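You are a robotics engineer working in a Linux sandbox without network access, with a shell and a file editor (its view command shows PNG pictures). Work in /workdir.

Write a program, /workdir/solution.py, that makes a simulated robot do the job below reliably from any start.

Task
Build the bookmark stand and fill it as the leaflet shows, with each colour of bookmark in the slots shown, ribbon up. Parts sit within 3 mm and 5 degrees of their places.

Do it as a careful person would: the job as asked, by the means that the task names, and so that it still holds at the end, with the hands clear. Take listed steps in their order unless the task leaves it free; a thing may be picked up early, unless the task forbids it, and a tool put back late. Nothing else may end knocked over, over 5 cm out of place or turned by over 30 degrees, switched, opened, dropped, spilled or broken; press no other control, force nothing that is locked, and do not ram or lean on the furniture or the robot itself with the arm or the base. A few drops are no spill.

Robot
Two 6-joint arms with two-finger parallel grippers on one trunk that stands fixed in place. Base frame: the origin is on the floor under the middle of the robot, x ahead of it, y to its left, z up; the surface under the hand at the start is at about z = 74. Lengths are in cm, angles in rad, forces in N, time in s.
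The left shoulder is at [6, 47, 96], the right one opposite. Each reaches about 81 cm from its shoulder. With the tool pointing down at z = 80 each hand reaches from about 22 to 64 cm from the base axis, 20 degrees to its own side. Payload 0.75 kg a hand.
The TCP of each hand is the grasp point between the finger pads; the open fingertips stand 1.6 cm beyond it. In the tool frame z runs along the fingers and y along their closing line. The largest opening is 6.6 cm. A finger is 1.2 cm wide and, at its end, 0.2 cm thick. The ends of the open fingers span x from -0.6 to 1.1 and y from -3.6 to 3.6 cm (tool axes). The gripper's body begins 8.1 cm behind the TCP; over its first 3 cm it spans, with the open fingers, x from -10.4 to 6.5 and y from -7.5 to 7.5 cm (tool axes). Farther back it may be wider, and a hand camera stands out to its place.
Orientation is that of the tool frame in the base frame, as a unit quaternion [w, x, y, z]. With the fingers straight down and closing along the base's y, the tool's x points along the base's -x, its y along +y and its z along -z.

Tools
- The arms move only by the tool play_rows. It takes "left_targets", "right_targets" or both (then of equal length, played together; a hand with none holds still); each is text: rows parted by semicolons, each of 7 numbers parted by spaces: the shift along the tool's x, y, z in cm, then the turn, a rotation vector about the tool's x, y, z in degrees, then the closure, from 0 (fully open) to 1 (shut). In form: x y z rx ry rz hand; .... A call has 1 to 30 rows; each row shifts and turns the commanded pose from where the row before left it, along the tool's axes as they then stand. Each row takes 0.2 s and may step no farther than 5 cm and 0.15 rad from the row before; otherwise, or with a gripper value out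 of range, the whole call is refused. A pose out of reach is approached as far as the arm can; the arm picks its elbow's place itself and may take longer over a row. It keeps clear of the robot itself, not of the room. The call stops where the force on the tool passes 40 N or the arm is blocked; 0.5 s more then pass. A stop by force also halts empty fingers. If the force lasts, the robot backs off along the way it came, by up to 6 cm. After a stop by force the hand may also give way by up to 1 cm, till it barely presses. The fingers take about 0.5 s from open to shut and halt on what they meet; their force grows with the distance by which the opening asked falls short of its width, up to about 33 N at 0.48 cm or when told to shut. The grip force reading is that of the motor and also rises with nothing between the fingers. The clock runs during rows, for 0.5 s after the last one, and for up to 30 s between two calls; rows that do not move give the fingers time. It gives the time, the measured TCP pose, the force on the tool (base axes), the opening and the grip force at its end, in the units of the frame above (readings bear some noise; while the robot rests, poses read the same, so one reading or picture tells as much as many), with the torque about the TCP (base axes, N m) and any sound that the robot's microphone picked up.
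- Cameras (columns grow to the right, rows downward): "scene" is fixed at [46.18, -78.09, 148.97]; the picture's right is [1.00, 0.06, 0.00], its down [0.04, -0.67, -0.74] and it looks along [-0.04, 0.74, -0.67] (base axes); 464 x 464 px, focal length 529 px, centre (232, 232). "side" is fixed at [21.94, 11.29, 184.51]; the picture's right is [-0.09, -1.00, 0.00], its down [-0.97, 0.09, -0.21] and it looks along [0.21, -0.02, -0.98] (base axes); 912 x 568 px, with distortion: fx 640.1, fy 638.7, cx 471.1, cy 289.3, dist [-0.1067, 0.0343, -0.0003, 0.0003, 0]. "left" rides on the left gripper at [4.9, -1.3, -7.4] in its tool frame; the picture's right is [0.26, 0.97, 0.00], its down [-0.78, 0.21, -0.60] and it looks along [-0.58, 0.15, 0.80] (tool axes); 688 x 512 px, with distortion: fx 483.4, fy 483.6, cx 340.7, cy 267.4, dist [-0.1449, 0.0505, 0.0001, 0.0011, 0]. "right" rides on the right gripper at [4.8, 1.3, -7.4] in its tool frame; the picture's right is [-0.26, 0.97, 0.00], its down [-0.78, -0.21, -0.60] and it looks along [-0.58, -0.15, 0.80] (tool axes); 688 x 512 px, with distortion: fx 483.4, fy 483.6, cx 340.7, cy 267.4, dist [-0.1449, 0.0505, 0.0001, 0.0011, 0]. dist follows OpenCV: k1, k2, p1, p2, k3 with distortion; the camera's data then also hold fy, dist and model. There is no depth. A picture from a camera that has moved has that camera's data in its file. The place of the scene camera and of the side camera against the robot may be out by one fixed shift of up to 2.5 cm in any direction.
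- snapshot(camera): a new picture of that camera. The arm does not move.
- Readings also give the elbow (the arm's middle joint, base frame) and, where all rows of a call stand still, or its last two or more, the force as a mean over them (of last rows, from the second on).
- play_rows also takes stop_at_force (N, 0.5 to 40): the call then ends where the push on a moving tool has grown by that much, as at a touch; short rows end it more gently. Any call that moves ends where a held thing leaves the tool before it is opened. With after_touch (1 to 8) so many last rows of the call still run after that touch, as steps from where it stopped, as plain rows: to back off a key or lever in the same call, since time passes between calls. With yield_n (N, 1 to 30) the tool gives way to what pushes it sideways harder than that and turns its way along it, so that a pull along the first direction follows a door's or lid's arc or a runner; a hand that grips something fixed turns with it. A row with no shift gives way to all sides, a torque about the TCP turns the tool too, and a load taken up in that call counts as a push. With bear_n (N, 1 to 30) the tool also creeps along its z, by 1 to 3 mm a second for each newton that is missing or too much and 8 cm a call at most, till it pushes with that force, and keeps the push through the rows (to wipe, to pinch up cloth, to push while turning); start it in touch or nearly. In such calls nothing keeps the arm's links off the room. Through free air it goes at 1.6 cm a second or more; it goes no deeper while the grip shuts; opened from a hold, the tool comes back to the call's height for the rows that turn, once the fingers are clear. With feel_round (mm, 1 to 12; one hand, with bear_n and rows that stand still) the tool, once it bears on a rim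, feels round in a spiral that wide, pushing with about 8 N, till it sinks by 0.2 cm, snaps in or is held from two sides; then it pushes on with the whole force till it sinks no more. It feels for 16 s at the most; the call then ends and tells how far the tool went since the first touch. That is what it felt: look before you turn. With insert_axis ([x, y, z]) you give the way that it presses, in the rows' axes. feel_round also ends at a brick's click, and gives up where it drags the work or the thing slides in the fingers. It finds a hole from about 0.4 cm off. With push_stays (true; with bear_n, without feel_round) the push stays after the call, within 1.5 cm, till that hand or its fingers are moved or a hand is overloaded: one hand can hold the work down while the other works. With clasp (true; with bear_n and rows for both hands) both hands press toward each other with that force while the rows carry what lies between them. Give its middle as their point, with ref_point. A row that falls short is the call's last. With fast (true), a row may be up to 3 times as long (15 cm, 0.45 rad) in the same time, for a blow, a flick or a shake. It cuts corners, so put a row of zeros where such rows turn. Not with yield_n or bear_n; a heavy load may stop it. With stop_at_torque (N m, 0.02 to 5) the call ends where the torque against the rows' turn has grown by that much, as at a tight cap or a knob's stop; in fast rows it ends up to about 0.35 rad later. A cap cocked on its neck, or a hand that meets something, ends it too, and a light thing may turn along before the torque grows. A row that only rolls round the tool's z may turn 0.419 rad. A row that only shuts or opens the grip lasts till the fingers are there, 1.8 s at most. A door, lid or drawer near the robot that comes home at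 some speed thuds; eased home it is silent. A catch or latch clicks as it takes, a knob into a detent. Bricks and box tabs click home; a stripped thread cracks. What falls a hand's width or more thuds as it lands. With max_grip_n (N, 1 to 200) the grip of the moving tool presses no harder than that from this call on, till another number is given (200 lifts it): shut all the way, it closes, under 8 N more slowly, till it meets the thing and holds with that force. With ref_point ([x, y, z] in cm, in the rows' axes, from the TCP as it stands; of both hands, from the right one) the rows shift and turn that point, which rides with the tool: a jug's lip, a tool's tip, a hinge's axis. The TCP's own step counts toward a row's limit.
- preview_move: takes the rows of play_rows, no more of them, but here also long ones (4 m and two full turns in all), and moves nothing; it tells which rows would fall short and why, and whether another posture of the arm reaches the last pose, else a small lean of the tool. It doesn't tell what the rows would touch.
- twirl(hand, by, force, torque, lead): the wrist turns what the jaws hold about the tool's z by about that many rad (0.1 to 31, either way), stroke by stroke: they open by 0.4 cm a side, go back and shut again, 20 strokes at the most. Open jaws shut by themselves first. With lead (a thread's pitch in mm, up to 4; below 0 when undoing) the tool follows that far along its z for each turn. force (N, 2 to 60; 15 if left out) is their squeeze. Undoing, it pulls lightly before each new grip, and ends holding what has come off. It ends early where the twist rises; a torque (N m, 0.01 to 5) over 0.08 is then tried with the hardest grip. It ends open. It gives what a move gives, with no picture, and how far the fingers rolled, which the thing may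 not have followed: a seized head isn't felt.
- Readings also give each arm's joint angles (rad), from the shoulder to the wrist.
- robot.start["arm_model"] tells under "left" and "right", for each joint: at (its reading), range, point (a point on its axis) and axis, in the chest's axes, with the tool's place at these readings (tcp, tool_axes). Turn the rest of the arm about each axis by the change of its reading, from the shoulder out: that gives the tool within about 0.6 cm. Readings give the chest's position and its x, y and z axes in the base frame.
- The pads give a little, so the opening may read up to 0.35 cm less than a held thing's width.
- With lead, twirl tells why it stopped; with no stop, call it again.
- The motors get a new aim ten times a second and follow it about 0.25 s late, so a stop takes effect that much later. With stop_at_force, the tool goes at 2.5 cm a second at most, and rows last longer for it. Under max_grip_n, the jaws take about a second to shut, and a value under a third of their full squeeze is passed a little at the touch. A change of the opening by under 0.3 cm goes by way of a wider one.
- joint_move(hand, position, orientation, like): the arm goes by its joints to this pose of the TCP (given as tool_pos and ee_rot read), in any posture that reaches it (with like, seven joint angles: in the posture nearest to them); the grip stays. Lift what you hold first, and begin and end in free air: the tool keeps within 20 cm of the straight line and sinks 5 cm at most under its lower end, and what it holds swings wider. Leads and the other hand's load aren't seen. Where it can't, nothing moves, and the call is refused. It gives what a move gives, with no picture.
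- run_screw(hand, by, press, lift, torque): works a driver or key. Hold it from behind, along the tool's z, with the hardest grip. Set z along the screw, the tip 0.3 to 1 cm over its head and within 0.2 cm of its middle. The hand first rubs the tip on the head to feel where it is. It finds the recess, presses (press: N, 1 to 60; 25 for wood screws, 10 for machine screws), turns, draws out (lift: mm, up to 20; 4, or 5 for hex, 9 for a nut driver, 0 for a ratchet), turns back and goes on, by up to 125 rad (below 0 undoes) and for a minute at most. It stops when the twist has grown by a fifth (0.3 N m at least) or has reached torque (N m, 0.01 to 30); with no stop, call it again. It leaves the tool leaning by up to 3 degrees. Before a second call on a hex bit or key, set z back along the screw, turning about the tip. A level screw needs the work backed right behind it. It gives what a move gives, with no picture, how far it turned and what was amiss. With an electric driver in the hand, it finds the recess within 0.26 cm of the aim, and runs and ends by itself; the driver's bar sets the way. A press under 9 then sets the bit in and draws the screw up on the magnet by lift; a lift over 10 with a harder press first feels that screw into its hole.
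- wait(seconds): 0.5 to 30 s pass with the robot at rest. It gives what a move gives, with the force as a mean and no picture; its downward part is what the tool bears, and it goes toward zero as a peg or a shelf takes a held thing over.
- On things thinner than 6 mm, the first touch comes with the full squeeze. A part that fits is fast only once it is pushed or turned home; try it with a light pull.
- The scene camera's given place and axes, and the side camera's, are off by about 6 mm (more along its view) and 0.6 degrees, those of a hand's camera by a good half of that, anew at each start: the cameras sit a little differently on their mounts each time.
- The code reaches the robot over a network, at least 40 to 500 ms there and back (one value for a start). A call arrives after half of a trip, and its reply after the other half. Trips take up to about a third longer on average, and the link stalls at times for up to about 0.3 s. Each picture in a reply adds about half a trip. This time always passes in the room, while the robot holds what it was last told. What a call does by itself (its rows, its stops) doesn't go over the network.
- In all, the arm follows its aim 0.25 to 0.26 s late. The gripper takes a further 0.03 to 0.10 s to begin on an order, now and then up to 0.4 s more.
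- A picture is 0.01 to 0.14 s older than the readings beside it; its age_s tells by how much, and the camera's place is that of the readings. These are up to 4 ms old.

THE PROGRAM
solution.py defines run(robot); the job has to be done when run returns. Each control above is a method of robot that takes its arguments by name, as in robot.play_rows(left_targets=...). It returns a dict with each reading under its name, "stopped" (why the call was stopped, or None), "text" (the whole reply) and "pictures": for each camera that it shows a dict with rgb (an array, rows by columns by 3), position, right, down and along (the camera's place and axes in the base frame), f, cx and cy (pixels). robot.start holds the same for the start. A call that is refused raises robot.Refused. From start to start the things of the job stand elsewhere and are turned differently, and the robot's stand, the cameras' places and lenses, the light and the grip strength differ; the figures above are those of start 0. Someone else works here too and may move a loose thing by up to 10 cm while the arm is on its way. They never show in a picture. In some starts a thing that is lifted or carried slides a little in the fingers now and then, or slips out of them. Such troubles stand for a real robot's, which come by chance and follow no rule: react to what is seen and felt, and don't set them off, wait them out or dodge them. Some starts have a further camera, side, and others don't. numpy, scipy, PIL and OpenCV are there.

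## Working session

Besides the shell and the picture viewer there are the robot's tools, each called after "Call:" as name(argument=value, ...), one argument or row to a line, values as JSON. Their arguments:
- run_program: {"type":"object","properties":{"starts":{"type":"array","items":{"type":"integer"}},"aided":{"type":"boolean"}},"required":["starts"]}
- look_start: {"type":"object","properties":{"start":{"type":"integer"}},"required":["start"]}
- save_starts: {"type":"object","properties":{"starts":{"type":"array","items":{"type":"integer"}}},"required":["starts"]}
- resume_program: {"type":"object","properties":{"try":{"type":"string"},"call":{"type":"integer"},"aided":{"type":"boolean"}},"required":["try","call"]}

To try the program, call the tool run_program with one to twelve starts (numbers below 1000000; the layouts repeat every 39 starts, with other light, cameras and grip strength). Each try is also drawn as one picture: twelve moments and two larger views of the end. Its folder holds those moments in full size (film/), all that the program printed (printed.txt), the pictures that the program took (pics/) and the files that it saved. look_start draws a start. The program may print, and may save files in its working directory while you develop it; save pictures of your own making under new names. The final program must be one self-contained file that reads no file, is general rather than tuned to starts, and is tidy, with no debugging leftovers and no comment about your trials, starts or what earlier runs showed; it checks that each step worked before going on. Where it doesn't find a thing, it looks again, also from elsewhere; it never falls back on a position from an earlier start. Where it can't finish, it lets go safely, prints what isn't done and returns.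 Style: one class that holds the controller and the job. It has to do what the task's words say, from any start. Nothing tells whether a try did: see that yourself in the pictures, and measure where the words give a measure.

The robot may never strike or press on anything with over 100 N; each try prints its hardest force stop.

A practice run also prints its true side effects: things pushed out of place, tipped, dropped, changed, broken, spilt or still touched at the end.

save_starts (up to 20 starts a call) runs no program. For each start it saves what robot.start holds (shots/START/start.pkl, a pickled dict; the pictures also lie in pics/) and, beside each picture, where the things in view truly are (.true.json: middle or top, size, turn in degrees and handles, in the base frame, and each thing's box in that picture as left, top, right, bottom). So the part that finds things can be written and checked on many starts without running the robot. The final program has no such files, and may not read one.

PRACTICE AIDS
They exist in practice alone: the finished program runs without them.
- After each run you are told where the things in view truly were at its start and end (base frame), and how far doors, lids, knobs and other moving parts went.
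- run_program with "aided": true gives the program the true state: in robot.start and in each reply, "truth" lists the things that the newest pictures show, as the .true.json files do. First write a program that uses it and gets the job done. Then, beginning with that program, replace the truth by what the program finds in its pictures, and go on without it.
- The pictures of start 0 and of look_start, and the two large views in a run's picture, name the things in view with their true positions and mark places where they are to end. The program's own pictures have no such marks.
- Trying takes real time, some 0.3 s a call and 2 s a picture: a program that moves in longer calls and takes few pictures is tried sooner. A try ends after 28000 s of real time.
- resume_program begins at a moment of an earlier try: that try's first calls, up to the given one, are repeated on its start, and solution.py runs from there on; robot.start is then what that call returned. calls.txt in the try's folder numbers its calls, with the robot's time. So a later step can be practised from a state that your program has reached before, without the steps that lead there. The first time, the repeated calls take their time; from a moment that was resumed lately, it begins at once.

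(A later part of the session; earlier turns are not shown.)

Call:
run_program(
  starts=[173,174,175,176,177,178,179,180,181,182,183,184],
)

```text
start 173: the program ran to its end; ended at 1205 s after 662 calls; force stops 0; side effects: none; picture: runs/047_start173/film.png
truly, at the start (base frame, cm): bookmark stand base middle [44.2, -4.1, 74.7], turned -173.0 degrees; stepped side middle [58.9, 39.7, 80.1], turned -90.0 degrees; stepped side middle [58.9, 25.3, 80.1], turned -90.0 degrees; slotted rail middle [38.6, 19.8, 75.9], turned 76.0 degrees; slotted rail middle [45.7, 32.5, 75.9], turned -90.0 degrees; pink sign middle [50.3, 32.5, 76.8], turned -90.0 degrees; blue back board middle [54.5, 32.5, 77.6], turned -90.0 degrees; green bookmark middle [54.2, -31.5, 82.7], turned -83.0 degrees; pink bookmark middle [46.0, -38.4, 82.7], turned -83.0 degrees; yellow bookmark middle [43.5, -21.2, 82.7], turned -83.0 degrees; blue bookmark middle [53.2, -25.8, 82.7], turned -83.0 degrees; yellow bookmark middle [55.0, -37.2, 82.7], turned -83.0 degrees; blue bookmark middle [45.3, -32.6, 82.7], turned -83.0 degrees; green bookmark middle [44.5, -26.9, 82.7], turned -83.0 degrees; pink bookmark middle [52.7, -20.0, 82.7], turned -83.0 degrees; bookmark holder middle [49.2, -29.2, 75.6], turned -83.0 degrees
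truly, at the end (base frame, cm): bookmark stand base middle [30.7, 3.7, 74.7], turned -95.0 degrees; stepped side middle [29.6, -7.4, 77.7], turned -5.0 degrees; stepped side middle [31.7, 14.9, 77.7], turned -5.0 degrees; slotted rail middle [34.0, 3.5, 80.5], turned -95.0 degrees; slotted rail middle [28.5, 4.0, 77.3], turned 85.0 degrees; pink sign middle [25.3, 4.3, 77.6], turned -95.0 degrees; blue back board middle [36.0, 3.3, 81.4], turned -95.0 degrees; green bookmark middle [34.0, 1.0, 87.8], turned 85.0 degrees; pink bookmark middle [28.8, 6.6, 84.6], turned 84.0 degrees; yellow bookmark middle [28.0, 1.6, 84.6], turned 85.0 degrees; blue bookmark middle [34.1, 6.1, 87.8], turned 85.0 degrees; yellow bookmark middle [34.6, 11.1, 87.8], turned 85.0 degrees; blue bookmark middle [27.6, -3.6, 84.6], turned 85.0 degrees; green bookmark middle [29.2, 11.7, 84.6], turned 84.0 degrees; pink bookmark middle [33.4, -4.1, 87.8], turned 85.0 degrees; bookmark holder middle [49.2, -29.2, 75.6], turned -83.0 degrees
Trouble: the rail 2 slipped out of the fingers.
The stand is built and filled.

start 174: the program ran to its end; ended at 1685 s after 923 calls; force stops 0; side effects: none; picture: runs/047_start174/film.png
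truly, at the start (base frame, cm): bookmark stand base middle [41.6, 10.8, 74.7], turned -19.0 degrees; stepped side middle [58.9, 49.7, 80.1], turned -90.0 degrees; stepped side middle [58.9, 35.3, 80.1], turned -90.0 degrees; slotted rail middle [40.3, 42.5, 75.9], turned -90.0 degrees; slotted rail middle [45.7, 42.5, 75.9], turned -90.0 degrees; pink sign middle [50.3, 42.5, 76.8], turned -90.0 degrees; blue back board middle [54.5, 42.5, 77.6], turned -90.0 degrees; green bookmark middle [53.3, -20.4, 82.7], turned -86.0 degrees; pink bookmark middle [44.7, -26.7, 82.7], turned -86.0 degrees; yellow bookmark middle [43.3, -9.4, 82.7], turned -86.0 degrees; blue bookmark middle [52.7, -14.6, 82.7], turned -86.0 degrees; yellow bookmark middle [53.7, -26.1, 82.7], turned -86.0 degrees; blue bookmark middle [44.4, -20.9, 82.7], turned -86.0 degrees; green bookmark middle [44.0, -15.2, 82.7], turned -86.0 degrees; pink bookmark middle [52.6, -8.8, 82.7], turned -86.0 degrees; wood parts board middle [49.5, 42.5, 75.9], turned -90.0 degrees
truly, at the end (base frame, cm): bookmark stand base middle [28.8, 4.0, 74.7], turned -89.0 degrees; stepped side middle [29.1, -7.2, 77.7], turned 1.0 degrees; stepped side middle [28.6, 15.2, 77.7], turned 1.0 degrees; slotted rail middle [26.7, 4.0, 77.3], turned -89.0 degrees; slotted rail middle [32.3, 4.0, 80.5], turned 91.0 degrees; pink sign middle [23.4, 3.9, 77.6], turned -89.0 degrees; blue back board middle [34.2, 4.1, 81.4], turned -89.0 degrees; green bookmark middle [32.1, 1.5, 87.8], turned -89.0 degrees; pink bookmark middle [26.4, 6.5, 84.6], turned -89.0 degrees; yellow bookmark middle [26.5, 1.4, 84.6], turned -89.0 degrees; blue bookmark middle [32.4, 6.5, 87.8], turned -89.0 degrees; yellow bookmark middle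 [31.9, 11.6, 87.8], turned -89.0 degrees; blue bookmark middle [26.6, -3.6, 84.6], turned -89.0 degrees; green bookmark middle [26.4, 11.6, 84.6], turned -89.0 degrees; pink bookmark middle [32.4, -3.6, 87.8], turned -89.0 degrees; wood parts board middle [49.4, 42.5, 75.9], turned -90.0 degrees
The stand is built and filled.

start 175: the program ran to its end; ended at 1177 s after 549 calls; force stops 0; side effects: none; picture: runs/047_start175/film.png
truly, at the start (base frame, cm): bookmark stand base middle [42.9, 4.8, 74.7], turned 26.0 degrees; stepped side middle [58.9, 44.7, 80.1], turned -90.0 degrees; stepped side middle [58.9, 30.3, 80.1], turned -90.0 degrees; slotted rail middle [28.7, 39.2, 75.1], turned 91.0 degrees; slotted rail middle [45.7, 37.5, 75.9], turned -90.0 degrees; pink sign middle [50.3, 37.5, 76.8], turned -90.0 degrees; blue back board middle [54.5, 37.5, 77.6], turned -90.0 degrees; green bookmark middle [53.2, -24.9, 82.7], turned -90.0 degrees; pink bookmark middle [44.2, -30.7, 82.7], turned -90.0 degrees; yellow bookmark middle [43.8, -13.3, 82.7], turned -90.0 degrees; blue bookmark middle [52.8, -19.1, 82.7], turned -90.0 degrees; yellow bookmark middle [53.2, -30.7, 82.7], turned -90.0 degrees; blue bookmark middle [44.2, -24.9, 82.7], turned -90.0 degrees; green bookmark middle [44.2, -19.1, 82.7], turned -90.0 degrees; pink bookmark middle [53.2, -13.3, 82.7], turned -90.0 degrees; wood parts board middle [49.5, 37.5, 75.9], turned -90.0 degrees
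truly, at the end (base frame, cm): bookmark stand base middle [29.6, 4.5, 74.7], turned 88.0 degrees; stepped side middle [29.2, -6.7, 77.7], turned -2.0 degrees; stepped side middle [30.1, 15.7, 77.7], turned -2.0 degrees; slotted rail middle [27.5, 4.6, 77.3], turned 88.0 degrees; slotted rail middle [33.0, 4.3, 80.5], turned 87.0 degrees; pink sign middle [24.2, 4.7, 77.6], turned -92.0 degrees; blue back board middle [35.0, 4.2, 81.4], turned -92.0 degrees; green bookmark middle [32.9, 1.8, 87.8], turned 88.0 degrees; pink bookmark middle [27.6, 7.1, 84.6], turned 87.0 degrees; yellow bookmark middle [27.6, 2.1, 84.6], turned -92.0 degrees; blue bookmark middle [33.1, 6.8, 87.8], turned -92.0 degrees; yellow bookmark middle [33.6, 11.9, 87.8], turned 87.0 degrees; blue bookmark middle [27.2, -3.0, 84.6], turned 87.0 degrees; green bookmark middle [27.7, 12.3, 84.6], turned 88.0 degrees; pink bookmark middle [32.6, -3.4, 87.8], turned 87.0 degrees; wood parts board middle [49.5, 37.5, 75.9], turned -90.0 degrees
The stand is built and filled.

start 176: the program ran to its end; ended at 1093 s after 607 calls; force stops 0; side effects: none; picture: runs/047_start176/film.png
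truly, at the start (base frame, cm): bookmark stand base middle [44.7, -4.9, 74.7], turned 177.0 degrees; stepped side middle [63.9, 34.7, 80.1], turned -90.0 degrees; stepped side middle [63.9, 20.3, 80.1], turned -90.0 degrees; slotted rail middle [39.6, 35.7, 75.6], turned 117.0 degrees; slotted rail middle [50.7, 27.5, 75.9], turned -90.0 degrees; pink sign middle [55.3, 27.5, 76.8], turned -90.0 degrees; blue back board middle [59.5, 27.5, 77.6], turned -90.0 degrees; green bookmark middle [57.6, -36.4, 82.7], turned -91.0 degrees; pink bookmark middle [48.5, -42.0, 82.7], turned -91.0 degrees; yellow bookmark middle [48.5, -24.6, 82.7], turned -91.0 degrees; blue bookmark middle [57.4, -30.6, 82.7], turned -91.0 degrees; yellow bookmark middle [57.5, -42.2, 82.7], turned -91.0 degrees; blue bookmark middle [48.6, -36.2, 82.7], turned -91.0 degrees; green bookmark middle [48.7, -30.4, 82.7], turned -91.0 degrees; pink bookmark middle [57.8, -24.8, 82.7], turned -91.0 degrees; wood parts board middle [54.5, 27.5, 75.9], turned -90.0 degrees
truly, at the end (base frame, cm): bookmark stand base middle [29.3, 3.9, 74.7], turned 91.0 degrees; stepped side middle [29.6, -7.3, 77.7], turned 1.0 degrees; stepped side middle [29.1, 15.1, 77.7], turned 1.0 degrees; slotted rail middle [32.7, 4.1, 80.5], turned -89.0 degrees; slotted rail middle [27.2, 3.8, 77.3], turned -89.0 degrees; pink sign middle [23.9, 3.8, 77.6], turned -89.0 degrees; blue back board middle [34.7, 4.0, 81.4], turned -89.0 degrees; green bookmark middle [33.0, 1.6, 87.8], turned 91.0 degrees; pink bookmark middle [27.3, 6.3, 84.6], turned 91.0 degrees; yellow bookmark middle [27.0, 1.2, 84.6], turned 91.0 degrees; blue bookmark middle [32.7, 6.7, 87.8], turned 91.0 degrees; yellow bookmark middle [32.7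, 11.7, 87.8], turned 91.0 degrees; blue bookmark middle [27.6, -3.9, 84.6], turned 91.0 degrees; green bookmark middle [27.0, 11.5, 84.6], turned 91.0 degrees; pink bookmark middle [32.7, -3.5, 87.8], turned 91.0 degrees; bookmark holder middle [53.0, -33.4, 75.6], turned -91.0 degrees
Trouble: the rail 2 has moved.
The stand is built and filled.

start 177: the program ran to its end; ended at 1347 s after 689 calls; force stops 0; side effects: none; picture: runs/047_start177/film.png
truly, at the start (base frame, cm): bookmark stand base middle [47.3, -2.8, 74.7], turned 66.0 degrees; stepped side middle [63.9, 34.7, 80.1], turned -90.0 degrees; stepped side middle [63.9, 20.3, 80.1], turned -90.0 degrees; slotted rail middle [46.0, 37.8, 75.9], turned 80.0 degrees; slotted rail middle [33.3, 26.4, 75.1], turned 101.0 degrees; pink sign middle [55.3, 27.5, 76.8], turned -90.0 degrees; blue back board middle [59.5, 27.5, 77.6], turned -90.0 degrees; green bookmark middle [58.2, -34.9, 82.7], turned -90.0 degrees; pink bookmark middle [49.2, -40.7, 82.7], turned -90.0 degrees; yellow bookmark middle [48.8, -23.3, 82.7], turned -90.0 degrees; blue bookmark middle [57.8, -29.1, 82.7], turned -90.0 degrees; yellow bookmark middle [58.2, -40.7, 82.7], turned -90.0 degrees; blue bookmark middle [49.2, -34.9, 82.7], turned -90.0 degrees; green bookmark middle [49.2, -29.1, 82.7], turned -90.0 degrees; pink bookmark middle [58.2, -23.3, 82.7], turned -90.0 degrees; wood parts board middle [54.5, 27.5, 75.9], turned -90.0 degrees
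truly, at the end (base frame, cm): bookmark stand base middle [29.4, 4.0, 74.7], turned 88.0 degrees; stepped side middle [29.0, -7.2, 77.7], turned -2.0 degrees; stepped side middle [29.9, 15.2, 77.7], turned -2.0 degrees; slotted rail middle [32.9, 3.9, 80.5], turned 88.0 degrees; slotted rail middle [27.3, 4.1, 77.3], turned -92.0 degrees; pink sign middle [24.0, 4.2, 77.6], turned -92.0 degrees; blue back board middle [34.8, 3.8, 81.4], turned -92.0 degrees; green bookmark middle [32.6, 1.3, 87.8], turned -92.0 degrees; pink bookmark middle [27.6, 6.6, 84.6], turned -92.0 degrees; yellow bookmark middle [27.0, 1.6, 84.6], turned -92.0 degrees; blue bookmark middle [33.2, 6.3, 87.8], turned -92.0 degrees; yellow bookmark middle [33.2, 11.5, 87.8], turned -92.0 degrees; blue bookmark middle [26.8, -3.6, 84.6], turned -92.0 degrees; green bookmark middle [27.4, 11.8, 84.6], turned -92.0 degrees; pink bookmark middle [32.4, -3.8, 87.8], turned -92.0 degrees; bookmark holder middle [53.5, -32.0, 75.6], turned -90.0 degrees
The stand is built and filled.

start 178: the program ran to its end; ended at 1111 s after 594 calls; force stops 0; side effects: none; picture: runs/047_start178/film.png
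truly, at the start (base frame, cm): bookmark stand base middle [44.4, 2.3, 74.7], turned 118.0 degrees; stepped side middle [58.9, 39.7, 80.1], turned -90.0 degrees; stepped side middle [58.9, 25.3, 80.1], turned -90.0 degrees; slotted rail middle [39.4, 35.8, 75.9], turned 97.0 degrees; slotted rail middle [45.7, 32.5, 75.9], turned -90.0 degrees; pink sign middle [50.3, 32.5, 76.8], turned -90.0 degrees; blue back board middle [54.5, 32.5, 77.6], turned -90.0 degrees; green bookmark middle [54.2, -31.0, 82.7], turned -81.0 degrees; pink bookmark middle [46.2, -38.1, 82.7], turned -81.0 degrees; yellow bookmark middle [43.1, -21.0, 82.7], turned -81.0 degrees; blue bookmark middle [52.9, -25.3, 82.7], turned -81.0 degrees; yellow bookmark middle [55.1, -36.7, 82.7], turned -81.0 degrees; blue bookmark middle [45.3, -32.4, 82.7], turned -81.0 degrees; green bookmark middle [44.4, -26.7, 82.7], turned -81.0 degrees; pink bookmark middle [52.3, -19.5, 82.7], turned -81.0 degrees; bookmark holder middle [49.1, -28.8, 75.6], turned -81.0 degrees
truly, at the end (base frame, cm): bookmark stand base middle [30.2, 4.2, 74.7], turned 92.0 degrees; stepped side middle [30.7, -7.0, 77.7], turned 2.0 degrees; stepped side middle [29.7, 15.4, 77.7], turned 2.0 degrees; slotted rail middle [33.6, 4.4, 80.5], turned 93.0 degrees; slotted rail middle [28.0, 4.1, 77.3], turned 93.0 degrees; pink sign middle [24.8, 3.9, 77.6], turned -87.0 degrees; blue back board middle [35.6, 4.4, 81.4], turned -87.0 degrees; green bookmark middle [33.9, 1.8, 87.8], turned -87.0 degrees; pink bookmark middle [27.7, 6.7, 84.6], turned -87.0 degrees; yellow bookmark middle [28.2, 1.7, 84.6], turned -87.0 degrees; blue bookmark middle [33.2, 7.0, 87.8], turned -87.0 degrees; yellow bookmark middle [33.1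, 11.9, 87.8], turned -87.0 degrees; blue bookmark middle [28.5, -3.4, 84.6], turned -87.0 degrees; green bookmark middle [27.8, 11.8, 84.6], turned -87.0 degrees; pink bookmark middle [33.9, -3.2, 87.8], turned -87.0 degrees; bookmark holder middle [49.1, -28.8, 75.6], turned -81.0 degrees
The stand is built and filled.

start 179: the program ran to its end; ended at 1067 s after 597 calls; force stops 0; side effects: none; picture: runs/047_start179/film.png
truly, at the start (base frame, cm): bookmark stand base middle [36.1, -1.9, 74.7], turned 1.0 degrees; stepped side middle [58.9, 39.7, 80.1], turned -90.0 degrees; stepped side middle [58.9, 25.3, 80.1], turned -90.0 degrees; slotted rail middle [36.4, 22.8, 75.1], turned -90.0 degrees; slotted rail middle [45.7, 32.5, 75.9], turned -90.0 degrees; pink sign middle [50.3, 32.5, 76.8], turned -90.0 degrees; blue back board middle [54.5, 32.5, 77.6], turned -90.0 degrees; green bookmark middle [53.2, -29.9, 82.7], turned -90.0 degrees; pink bookmark middle [44.2, -35.7, 82.7], turned -90.0 degrees; yellow bookmark middle [43.8, -18.3, 82.7], turned -90.0 degrees; blue bookmark middle [52.8, -24.1, 82.7], turned -90.0 degrees; yellow bookmark middle [53.2, -35.7, 82.7], turned -90.0 degrees; blue bookmark middle [44.2, -29.9, 82.7], turned -90.0 degrees; green bookmark middle [44.2, -24.1, 82.7], turned -90.0 degrees; pink bookmark middle [53.2, -18.3, 82.7], turned -90.0 degrees; bookmark holder middle [48.5, -27.0, 75.6], turned -90.0 degrees
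truly, at the end (base frame, cm): bookmark stand base middle [28.9, 3.8, 74.7], turned 89.0 degrees; stepped side middle [28.7, -7.4, 77.7], turned -1.0 degrees; stepped side middle [29.1, 15.0, 77.7], turned -1.0 degrees; slotted rail middle [26.7, 3.9, 77.3], turned -91.0 degrees; slotted rail middle [32.3, 3.8, 80.5], turned -91.0 degrees; pink sign middle [23.5, 3.9, 77.6], turned -91.0 degrees; blue back board middle [34.3, 3.7, 81.4], turned -91.0 degrees; green bookmark middle [32.1, 1.2, 87.8], turned 89.0 degrees; pink bookmark middle [26.6, 6.5, 84.6], turned 89.0 degrees; yellow bookmark middle [26.5, 1.3, 84.6], turned 89.0 degrees; blue bookmark middle [32.3, 6.4, 87.8], turned 90.0 degrees; yellow bookmark middle [32.2, 11.5, 87.8], turned 89.0 degrees; blue bookmark middle [26.6, -3.8, 84.6], turned 89.0 degrees; green bookmark middle [26.6, 11.5, 84.6], turned 89.0 degrees; pink bookmark middle [32.3, -3.9, 87.8], turned 89.0 degrees; bookmark holder middle [48.5, -27.0, 75.6], turned -90.0 degrees
The stand is built and filled.

start 180: the program ran to its end; ended at 2182 s after 1020 calls; force stops 0; side effects: none; picture: runs/047_start180/film.png
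truly, at the start (base frame, cm): bookmark stand base middle [54.1, -2.8, 74.7], turned -99.0 degrees; stepped side middle [63.9, 34.7, 80.1], turned -90.0 degrees; stepped side middle [63.9, 20.3, 80.1], turned -90.0 degrees; slotted rail middle [34.0, 25.1, 75.1], turned -68.0 degrees; slotted rail middle [50.7, 27.5, 75.9], turned -90.0 degrees; pink sign middle [55.3, 27.5, 76.8], turned -90.0 degrees; blue back board middle [59.5, 27.5, 77.6], turned -90.0 degrees; green bookmark middle [58.2, -34.9, 82.7], turned -90.0 degrees; pink bookmark middle [49.2, -40.7, 82.7], turned -90.0 degrees; yellow bookmark middle [48.8, -23.3, 82.7], turned -90.0 degrees; blue bookmark middle [57.8, -29.1, 82.7], turned -90.0 degrees; yellow bookmark middle [58.2, -40.7, 82.7], turned -90.0 degrees; blue bookmark middle [49.2, -34.9, 82.7], turned -90.0 degrees; green bookmark middle [49.2, -29.1, 82.7], turned -90.0 degrees; pink bookmark middle [58.2, -23.3, 82.7], turned -90.0 degrees; wood parts board middle [54.5, 27.5, 75.9], turned -90.0 degrees
truly, at the end (base frame, cm): bookmark stand base middle [29.0, 3.7, 74.7], turned -89.0 degrees; stepped side middle [29.2, -7.5, 77.7], turned 1.0 degrees; stepped side middle [28.7, 14.9, 77.7], turned 1.0 degrees; slotted rail middle [32.4, 3.8, 80.5], turned 91.0 degrees; slotted rail middle [26.8, 3.7, 77.3], turned 91.0 degrees; pink sign middle [23.6, 3.6, 77.6], turned -89.0 degrees; blue back board middle [34.4, 3.8, 81.4], turned -89.0 degrees; green bookmark middle [32.6, 1.2, 87.8], turned 91.0 degrees; pink bookmark middle [26.6, 6.3, 84.6], turned 91.0 degrees; yellow bookmark middle [27.0, 1.1, 84.6], turned 91.0 degrees; blue bookmark middle [32.2, 6.2, 87.8], turned -89.0 degrees; yellow bookmark middle [32.1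, 11.5, 87.8], turned 91.0 degrees; blue bookmark middle [27.2, -3.9, 84.6], turned 91.0 degrees; green bookmark middle [26.4, 11.4, 84.6], turned 91.0 degrees; pink bookmark middle [32.3, -3.9, 87.8], turned 91.0 degrees; bookmark holder middle [53.5, -32.0, 75.6], turned -90.0 degrees
Trouble: the rail 2 has moved.
The stand is built and filled.

start 181: the program ran to its end; ended at 943 s after 535 calls; force stops 0; side effects: none; picture: runs/047_start181/film.png
truly, at the start (base frame, cm): bookmark stand base middle [49.3, 6.7, 74.7], turned -99.0 degrees; stepped side middle [58.9, 44.7, 80.1], turned -90.0 degrees; stepped side middle [58.9, 30.3, 80.1], turned -90.0 degrees; slotted rail middle [42.7, 38.9, 75.9], turned 100.0 degrees; slotted rail middle [32.8, 30.5, 75.1], turned -91.0 degrees; pink sign middle [50.3, 37.5, 76.8], turned -90.0 degrees; blue back board middle [54.5, 37.5, 77.6], turned -90.0 degrees; green bookmark middle [53.6, -25.2, 82.7], turned -88.0 degrees; pink bookmark middle [44.8, -31.4, 82.7], turned -88.0 degrees; yellow bookmark middle [43.8, -14.0, 82.7], turned -88.0 degrees; blue bookmark middle [53.0, -19.4, 82.7], turned -88.0 degrees; yellow bookmark middle [53.8, -31.0, 82.7], turned -88.0 degrees; blue bookmark middle [44.6, -25.6, 82.7], turned -88.0 degrees; green bookmark middle [44.3, -19.8, 82.7], turned -88.0 degrees; pink bookmark middle [53.1, -13.6, 82.7], turned -88.0 degrees; wood parts board middle [49.5, 37.5, 75.9], turned -90.0 degrees
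truly, at the end (base frame, cm): bookmark stand base middle [29.5, 4.1, 74.7], turned -88.0 degrees; stepped side middle [29.9, -7.1, 77.7], turned 2.0 degrees; stepped side middle [29.1, 15.3, 77.7], turned 2.0 degrees; slotted rail middle [32.9, 4.2, 80.5], turned -88.0 degrees; slotted rail middle [27.3, 4.0, 77.3], turned 92.0 degrees; pink sign middle [24.1, 3.9, 77.6], turned -88.0 degrees; blue back board middle [34.8, 4.3, 81.4], turned -88.0 degrees; green bookmark middle [32.8, 1.7, 87.8], turned 92.0 degrees; pink bookmark middle [27.0, 6.5, 84.6], turned 92.0 degrees; yellow bookmark middle [27.5, 1.4, 84.6], turned 92.0 degrees; blue bookmark middle [32.8, 6.8, 87.8], turned 92.0 degrees; yellow bookmark middle [32.6, 11.8, 87.8], turned 91.0 degrees; blue bookmark middle [27.8, -3.6, 84.6], turned 92.0 degrees; green bookmark middle [27.2, 11.7, 84.6], turned 92.0 degrees; pink bookmark middle [33.1, -3.5, 87.8], turned 92.0 degrees; wood parts board middle [49.5, 37.5, 75.9], turned -90.0 degrees
The stand is built and filled.

start 182: the program ran to its end; ended at 1545 s after 784 calls; force stops 0; side effects: none; picture: runs/047_start182/film.png
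truly, at the start (base frame, cm): bookmark stand base middle [53.2, -2.7, 74.7], turned -23.0 degrees; stepped side middle [63.9, 39.7, 80.1], turned -90.0 degrees; stepped side middle [63.9, 25.3, 80.1], turned -90.0 degrees; slotted rail middle [48.9, 30.9, 75.9], turned -90.0 degrees; slotted rail middle [34.0, 28.2, 75.1], turned -65.0 degrees; pink sign middle [55.3, 32.5, 76.8], turned -90.0 degrees; blue back board middle [59.5, 32.5, 77.6], turned -90.0 degrees; green bookmark middle [58.3, -32.6, 82.7], turned -85.0 degrees; pink bookmark middle [49.9, -39.1, 82.7], turned -85.0 degrees; yellow bookmark middle [48.0, -21.8, 82.7], turned -85.0 degrees; blue bookmark middle [57.5, -26.8, 82.7], turned -85.0 degrees; yellow bookmark middle [58.9, -38.3, 82.7], turned -85.0 degrees; blue bookmark middle [49.4, -33.4, 82.7], turned -85.0 degrees; green bookmark middle [48.9, -27.6, 82.7], turned -85.0 degrees; pink bookmark middle [57.3, -21.0, 82.7], turned -85.0 degrees; wood parts board middle [54.5, 32.5, 75.9], turned -90.0 degrees
truly, at the end (base frame, cm): bookmark stand base middle [29.3, 3.9, 74.7], turned -88.0 degrees; stepped side middle [29.7, -7.3, 77.7], turned 2.0 degrees; stepped side middle [28.9, 15.1, 77.7], turned 2.0 degrees; slotted rail middle [32.7, 4.1, 80.5], turned -88.0 degrees; slotted rail middle [27.2, 3.9, 77.3], turned 92.0 degrees; pink sign middle [23.9, 3.7, 77.6], turned -88.0 degrees; blue back board middle [34.7, 4.2, 81.4], turned -88.0 degrees; green bookmark middle [32.8, 1.6, 87.8], turned 92.0 degrees; pink bookmark middle [26.8, 6.3, 84.6], turned 92.0 degrees; yellow bookmark middle [27.2, 1.4, 84.6], turned 92.0 degrees; blue bookmark middle [32.8, 6.6, 87.8], turned 92.0 degrees; yellow bookmark middle [32.2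, 11.6, 87.8], turned 92.0 degrees; blue bookmark middle [27.2, -3.8, 84.6], turned 92.0 degrees; green bookmark middle [26.9, 11.5, 84.6], turned 92.0 degrees; pink bookmark middle [32.8, -3.6, 87.8], turned 92.0 degrees; bookmark holder middle [53.4, -30.1, 75.6], turned -85.0 degrees
Trouble: the rail 1 slipped out of the fingers.
The stand is built and filled.

start 183: the program ran to its end; ended at 1106 s after 604 calls; force stops 0; side effects: none; picture: runs/047_start183/film.png
truly, at the start (base frame, cm): bookmark stand base middle [38.8, 0.1, 74.7], turned 157.0 degrees; stepped side middle [58.9, 39.7, 80.1], turned -90.0 degrees; stepped side middle [58.9, 25.3, 80.1], turned -90.0 degrees; slotted rail middle [38.8, 37.3, 75.9], turned 98.0 degrees; slotted rail middle [45.6, 35.5, 75.9], turned 88.0 degrees; pink sign middle [50.3, 32.5, 76.8], turned -90.0 degrees; blue back board middle [54.5, 32.5, 77.6], turned -90.0 degrees; green bookmark middle [53.3, -29.5, 82.7], turned -88.0 degrees; pink bookmark middle [44.5, -35.5, 82.7], turned -88.0 degrees; yellow bookmark middle [43.7, -18.1, 82.7], turned -88.0 degrees; blue bookmark middle [52.8, -23.7, 82.7], turned -88.0 degrees; yellow bookmark middle [53.5, -35.3, 82.7], turned -88.0 degrees; blue bookmark middle [44.3, -29.7, 82.7], turned -88.0 degrees; green bookmark middle [44.1, -23.9, 82.7], turned -88.0 degrees; pink bookmark middle [53.0, -17.9, 82.7], turned -88.0 degrees; wood parts board middle [49.5, 32.5, 75.9], turned -90.0 degrees
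truly, at the end (base frame, cm): bookmark stand base middle [29.3, 4.3, 74.7], turned 92.0 degrees; stepped side middle [29.6, -6.9, 77.7], turned 2.0 degrees; stepped side middle [28.9, 15.5, 77.7], turned 2.0 degrees; slotted rail middle [27.0, 4.2, 77.3], turned -88.0 degrees; slotted rail middle [32.6, 4.4, 80.5], turned -88.0 degrees; pink sign middle [23.8, 4.1, 77.6], turned -88.0 degrees; blue back board middle [34.6, 4.5, 81.4], turned -88.0 degrees; green bookmark middle [32.8, 1.8, 87.8], turned 92.0 degrees; pink bookmark middle [27.2, 6.8, 84.6], turned 92.0 degrees; yellow bookmark middle [27.0, 1.6, 84.6], turned 92.0 degrees; blue bookmark middle [32.7, 7.0, 87.8], turned 92.0 degrees; yellow bookmark middle [32.6, 12.0, 87.8], turned 92.0 degrees; blue bookmark middle [27.3, -3.5, 84.6], turned 91.0 degrees; green bookmark middle [26.6, 11.9, 84.6], turned 92.0 degrees; pink bookmark middle [32.9, -3.3, 87.8], turned 92.0 degrees; bookmark holder middle [48.5, -26.7, 75.6], turned -88.0 degrees
The stand is built and filled.

start 184: the program ran to its end; ended at 959 s after 530 calls; force stops 0; side effects: none; picture: runs/047_start184/film.png
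truly, at the start (base frame, cm): bookmark stand base middle [41.3, -7.6, 74.7], turned -25.0 degrees; stepped side middle [59.0, 32.5, 80.1], turned -91.0 degrees; stepped side middle [58.8, 18.1, 80.1], turned -91.0 degrees; slotted rail middle [39.1, 34.1, 75.9], turned -81.0 degrees; slotted rail middle [45.7, 25.5, 75.9], turned -91.0 degrees; pink sign middle [50.3, 25.4, 76.8], turned -91.0 degrees; blue back board middle [54.5, 25.3, 77.6], turned -91.0 degrees; green bookmark middle [53.4, -40.8, 82.7], turned -87.0 degrees; pink bookmark middle [44.7, -47.1, 82.7], turned -87.0 degrees; yellow bookmark middle [43.4, -29.8, 82.7], turned -87.0 degrees; blue bookmark middle [52.7, -35.0, 82.7], turned -87.0 degrees; yellow bookmark middle [53.7, -46.6, 82.7], turned -87.0 degrees; blue bookmark middle [44.4, -41.3, 82.7], turned -87.0 degrees; green bookmark middle [44.0, -35.6, 82.7], turned -87.0 degrees; pink bookmark middle [52.7, -29.2, 82.7], turned -87.0 degrees; wood parts board middle [49.5, 25.4, 75.9], turned -91.0 degrees
truly, at the end (base frame, cm): bookmark stand base middle [29.5, 4.0, 74.7], turned -91.0 degrees; stepped side middle [29.4, -7.2, 77.7], turned -1.0 degrees; stepped side middle [29.7, 15.2, 77.7], turned -1.0 degrees; slotted rail middle [33.0, 4.0, 80.5], turned -91.0 degrees; slotted rail middle [27.3, 4.1, 77.3], turned -91.0 degrees; pink sign middle [24.1, 4.1, 77.6], turned -91.0 degrees; blue back board middle [34.9, 4.0, 81.4], turned -91.0 degrees; green bookmark middle [32.9, 1.4, 87.8], turned 89.0 degrees; pink bookmark middle [27.2, 6.7, 84.6], turned 89.0 degrees; yellow bookmark middle [27.1, 1.5, 84.6], turned 89.0 degrees; blue bookmark middle [33.0, 6.6, 87.8], turned 89.0 degrees; yellow bookmark middle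 [32.8, 11.7, 87.8], turned 89.0 degrees; blue bookmark middle [27.0, -3.5, 84.6], turned 88.0 degrees; green bookmark middle [27.3, 11.8, 84.6], turned 89.0 degrees; pink bookmark middle [32.9, -3.6, 87.8], turned 89.0 degrees; bookmark holder middle [48.6, -38.2, 75.6], turned -87.0 degrees
Trouble: the base has moved.
The stand is built and filled.
```

```bash
cd /workdir/dev
cat > meas.py <<'EOF'
import numpy as np,sys
from scipy.optimize import linear_sum_assignment
# order as printed: base side side rail rail sign board g p y b y b g p
N=np.array([(0,0),(0,-11.2),(0,11.2),(-2.2,0),(3.4,0),(-5.4,0),(5.4,0),(3.4,-2.55),(-2.2,2.55),(-2.2,-2.55),(3.4,2.55),(3.4,7.65),(-2.2,-7.65),(-2.2,7.65),(3.4,-7.65)])@(1,1j)
A=[]
for l in open(sys.argv[1]):
    k,*v=l.split();P=np.array(v,float).reshape(-1,2)@(1,1j);P[3:5]=sorted(P[3:5],key=lambda p:p.real)
    c=P[:7].mean();r=((P[:7]-c)*np.conj(N[:7]-N[:7].mean())).sum();r/=abs(r);E=(P-c)/r+N[:7].mean()-N;A.append(E[7:])
    print(k,'parts max %.2f'%abs(E[:7]).max(),'bookmarks',' '.join('%.2f'%x for x in abs(E[7:])),'<<' if abs(E).max()>.3 else '')
A=np.array(A);print(np.percentile(abs(A),[50,90,100]).round(2),'mean',A.mean().round(3),'sd',A.real.std().round(3),A.imag.std().round(3))
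EOF
cat > end047.txt <<'EOF'
173 30.7 3.7 29.6 -7.4 31.7 14.9 34.0 3.5 28.5 4.0 25.3 4.3 36.0 3.3 34.0 1.0 28.8 6.6 28.0 1.6 34.1 6.1 34.6 11.1 27.6 -3.6 29.2 11.7 33.4 -4.1
174 28.8 4.0 29.1 -7.2 28.6 15.2 26.7 4.0 32.3 4.0 23.4 3.9 34.2 4.1 32.1 1.5 26.4 6.5 26.5 1.4 32.4 6.5 31.9 11.6 26.6 -3.6 26.4 11.6 32.4 -3.6
175 29.6 4.5 29.2 -6.7 30.1 15.7 27.5 4.6 33.0 4.3 24.2 4.7 35.0 4.2 32.9 1.8 27.6 7.1 27.6 2.1 33.1 6.8 33.6 11.9 27.2 -3.0 27.7 12.3 32.6 -3.4
176 29.3 3.9 29.6 -7.3 29.1 15.1 32.7 4.1 27.2 3.8 23.9 3.8 34.7 4.0 33.0 1.6 27.3 6.3 27.0 1.2 32.7 6.7 32.7 11.7 27.6 -3.9 27.0 11.5 32.7 -3.5
177 29.4 4.0 29.0 -7.2 29.9 15.2 32.9 3.9 27.3 4.1 24.0 4.2 34.8 3.8 32.6 1.3 27.6 6.6 27.0 1.6 33.2 6.3 33.2 11.5 26.8 -3.6 27.4 11.8 32.4 -3.8
178 30.2 4.2 30.7 -7.0 29.7 15.4 33.6 4.4 28.0 4.1 24.8 3.9 35.6 4.4 33.9 1.8 27.7 6.7 28.2 1.7 33.2 7.0 33.1 11.9 28.5 -3.4 27.8 11.8 33.9 -3.2
179 28.9 3.8 28.7 -7.4 29.1 15.0 26.7 3.9 32.3 3.8 23.5 3.9 34.3 3.7 32.1 1.2 26.6 6.5 26.5 1.3 32.3 6.4 32.2 11.5 26.6 -3.8 26.6 11.5 32.3 -3.9
180 29.0 3.7 29.2 -7.5 28.7 14.9 32.4 3.8 26.8 3.7 23.6 3.6 34.4 3.8 32.6 1.2 26.6 6.3 27.0 1.1 32.2 6.2 32.1 11.5 27.2 -3.9 26.4 11.4 32.3 -3.9
181 29.5 4.1 29.9 -7.1 29.1 15.3 32.9 4.2 27.3 4.0 24.1 3.9 34.8 4.3 32.8 1.7 27.0 6.5 27.5 1.4 32.8 6.8 32.6 11.8 27.8 -3.6 27.2 11.7 33.1 -3.5
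182 29.3 3.9 29.7 -7.3 28.9 15.1 32.7 4.1 27.2 3.9 23.9 3.7 34.7 4.2 32.8 1.6 26.8 6.3 27.2 1.4 32.8 6.6 32.2 11.6 27.2 -3.8 26.9 11.5 32.8 -3.6
183 29.3 4.3 29.6 -6.9 28.9 15.5 27.0 4.2 32.6 4.4 23.8 4.1 34.6 4.5 32.8 1.8 27.2 6.8 27.0 1.6 32.7 7.0 32.6 12.0 27.3 -3.5 26.6 11.9 32.9 -3.3
184 29.5 4.0 29.4 -7.2 29.7 15.2 33.0 4.0 27.3 4.1 24.1 4.1 34.9 4.0 32.9 1.4 27.2 6.7 27.1 1.5 33.0 6.6 32.8 11.7 27.0 -3.5 27.3 11.8 32.9 -3.6
EOF
python3 meas.py end047.txt; cmp ../solution.py keep_final_047.py && cmp ../solution.py ../runs/047_start184/solution.py && echo "solution.py = tested file"; ls ../runs/047_start173/film | head -20
```

```text
173 parts max 0.08 bookmarks 0.21 0.13 0.28 0.21 0.16 0.16 0.11 0.09 
174 parts max 0.09 bookmarks 0.20 0.19 0.20 0.24 0.22 0.22 0.09 0.02 
175 parts max 0.08 bookmarks 0.02 0.07 0.29 0.09 0.27 0.12 0.10 0.14 
176 parts max 0.11 bookmarks 0.27 0.25 0.22 0.16 0.16 0.31 0.05 0.26 <<
177 parts max 0.07 bookmarks 0.14 0.26 0.15 0.29 0.06 0.15 0.16 0.14 
178 parts max 0.05 bookmarks 0.19 0.20 0.18 0.30 0.17 0.21 0.16 0.11 <<
179 parts max 0.04 bookmarks 0.15 0.17 0.16 0.10 0.25 0.04 0.24 0.14 
180 parts max 0.05 bookmarks 0.16 0.16 0.16 0.19 0.14 0.26 0.24 0.25 
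181 parts max 0.08 bookmarks 0.18 0.21 0.14 0.04 0.06 0.24 0.19 0.09 
182 parts max 0.10 bookmarks 0.08 0.24 0.10 0.18 0.25 0.21 0.07 0.20 
183 parts max 0.07 bookmarks 0.11 0.25 0.13 0.16 0.23 0.08 0.18 0.06 
184 parts max 0.07 bookmarks 0.04 0.19 0.20 0.07 0.23 0.25 0.16 0.09 
[0.16 0.26 0.31] mean (-0.025+0.014j) sd 0.163 0.075
solution.py = tested file
00_0s.png
01_41s.png
02_81s.png
03_143s.png
04_200s.png
05_288s.png
06_402s.png
07_556s.png
08_733s.png
09_908s.png
10_1068s.png
11_1205s.png
```

```bash
cd /workdir/dev; python3 - <<'EOF'
import glob,cv2,numpy as np,os
ims=[]
for d in sorted(glob.glob('/workdir/runs/047_*')):
    f=max(glob.glob(d+'/pics/*_right.png'),key=lambda f:int(os.path.basename(f).split('_')[0]))
    im=cv2.resize(cv2.imread(f)[::-1,::-1][60:480,120:570],None,fx=.75,fy=.75,interpolation=cv2.INTER_AREA);cv2.putText(im,d[-3:],(5,20),0,.6,(0,255,255),2);ims.append(im)
cv2.imwrite('/workdir/my/ends047.jpg',np.vstack([np.hstack(ims[i:i+4]) for i in (0,4,8)]))
EOF
```

```text
(no output)
```

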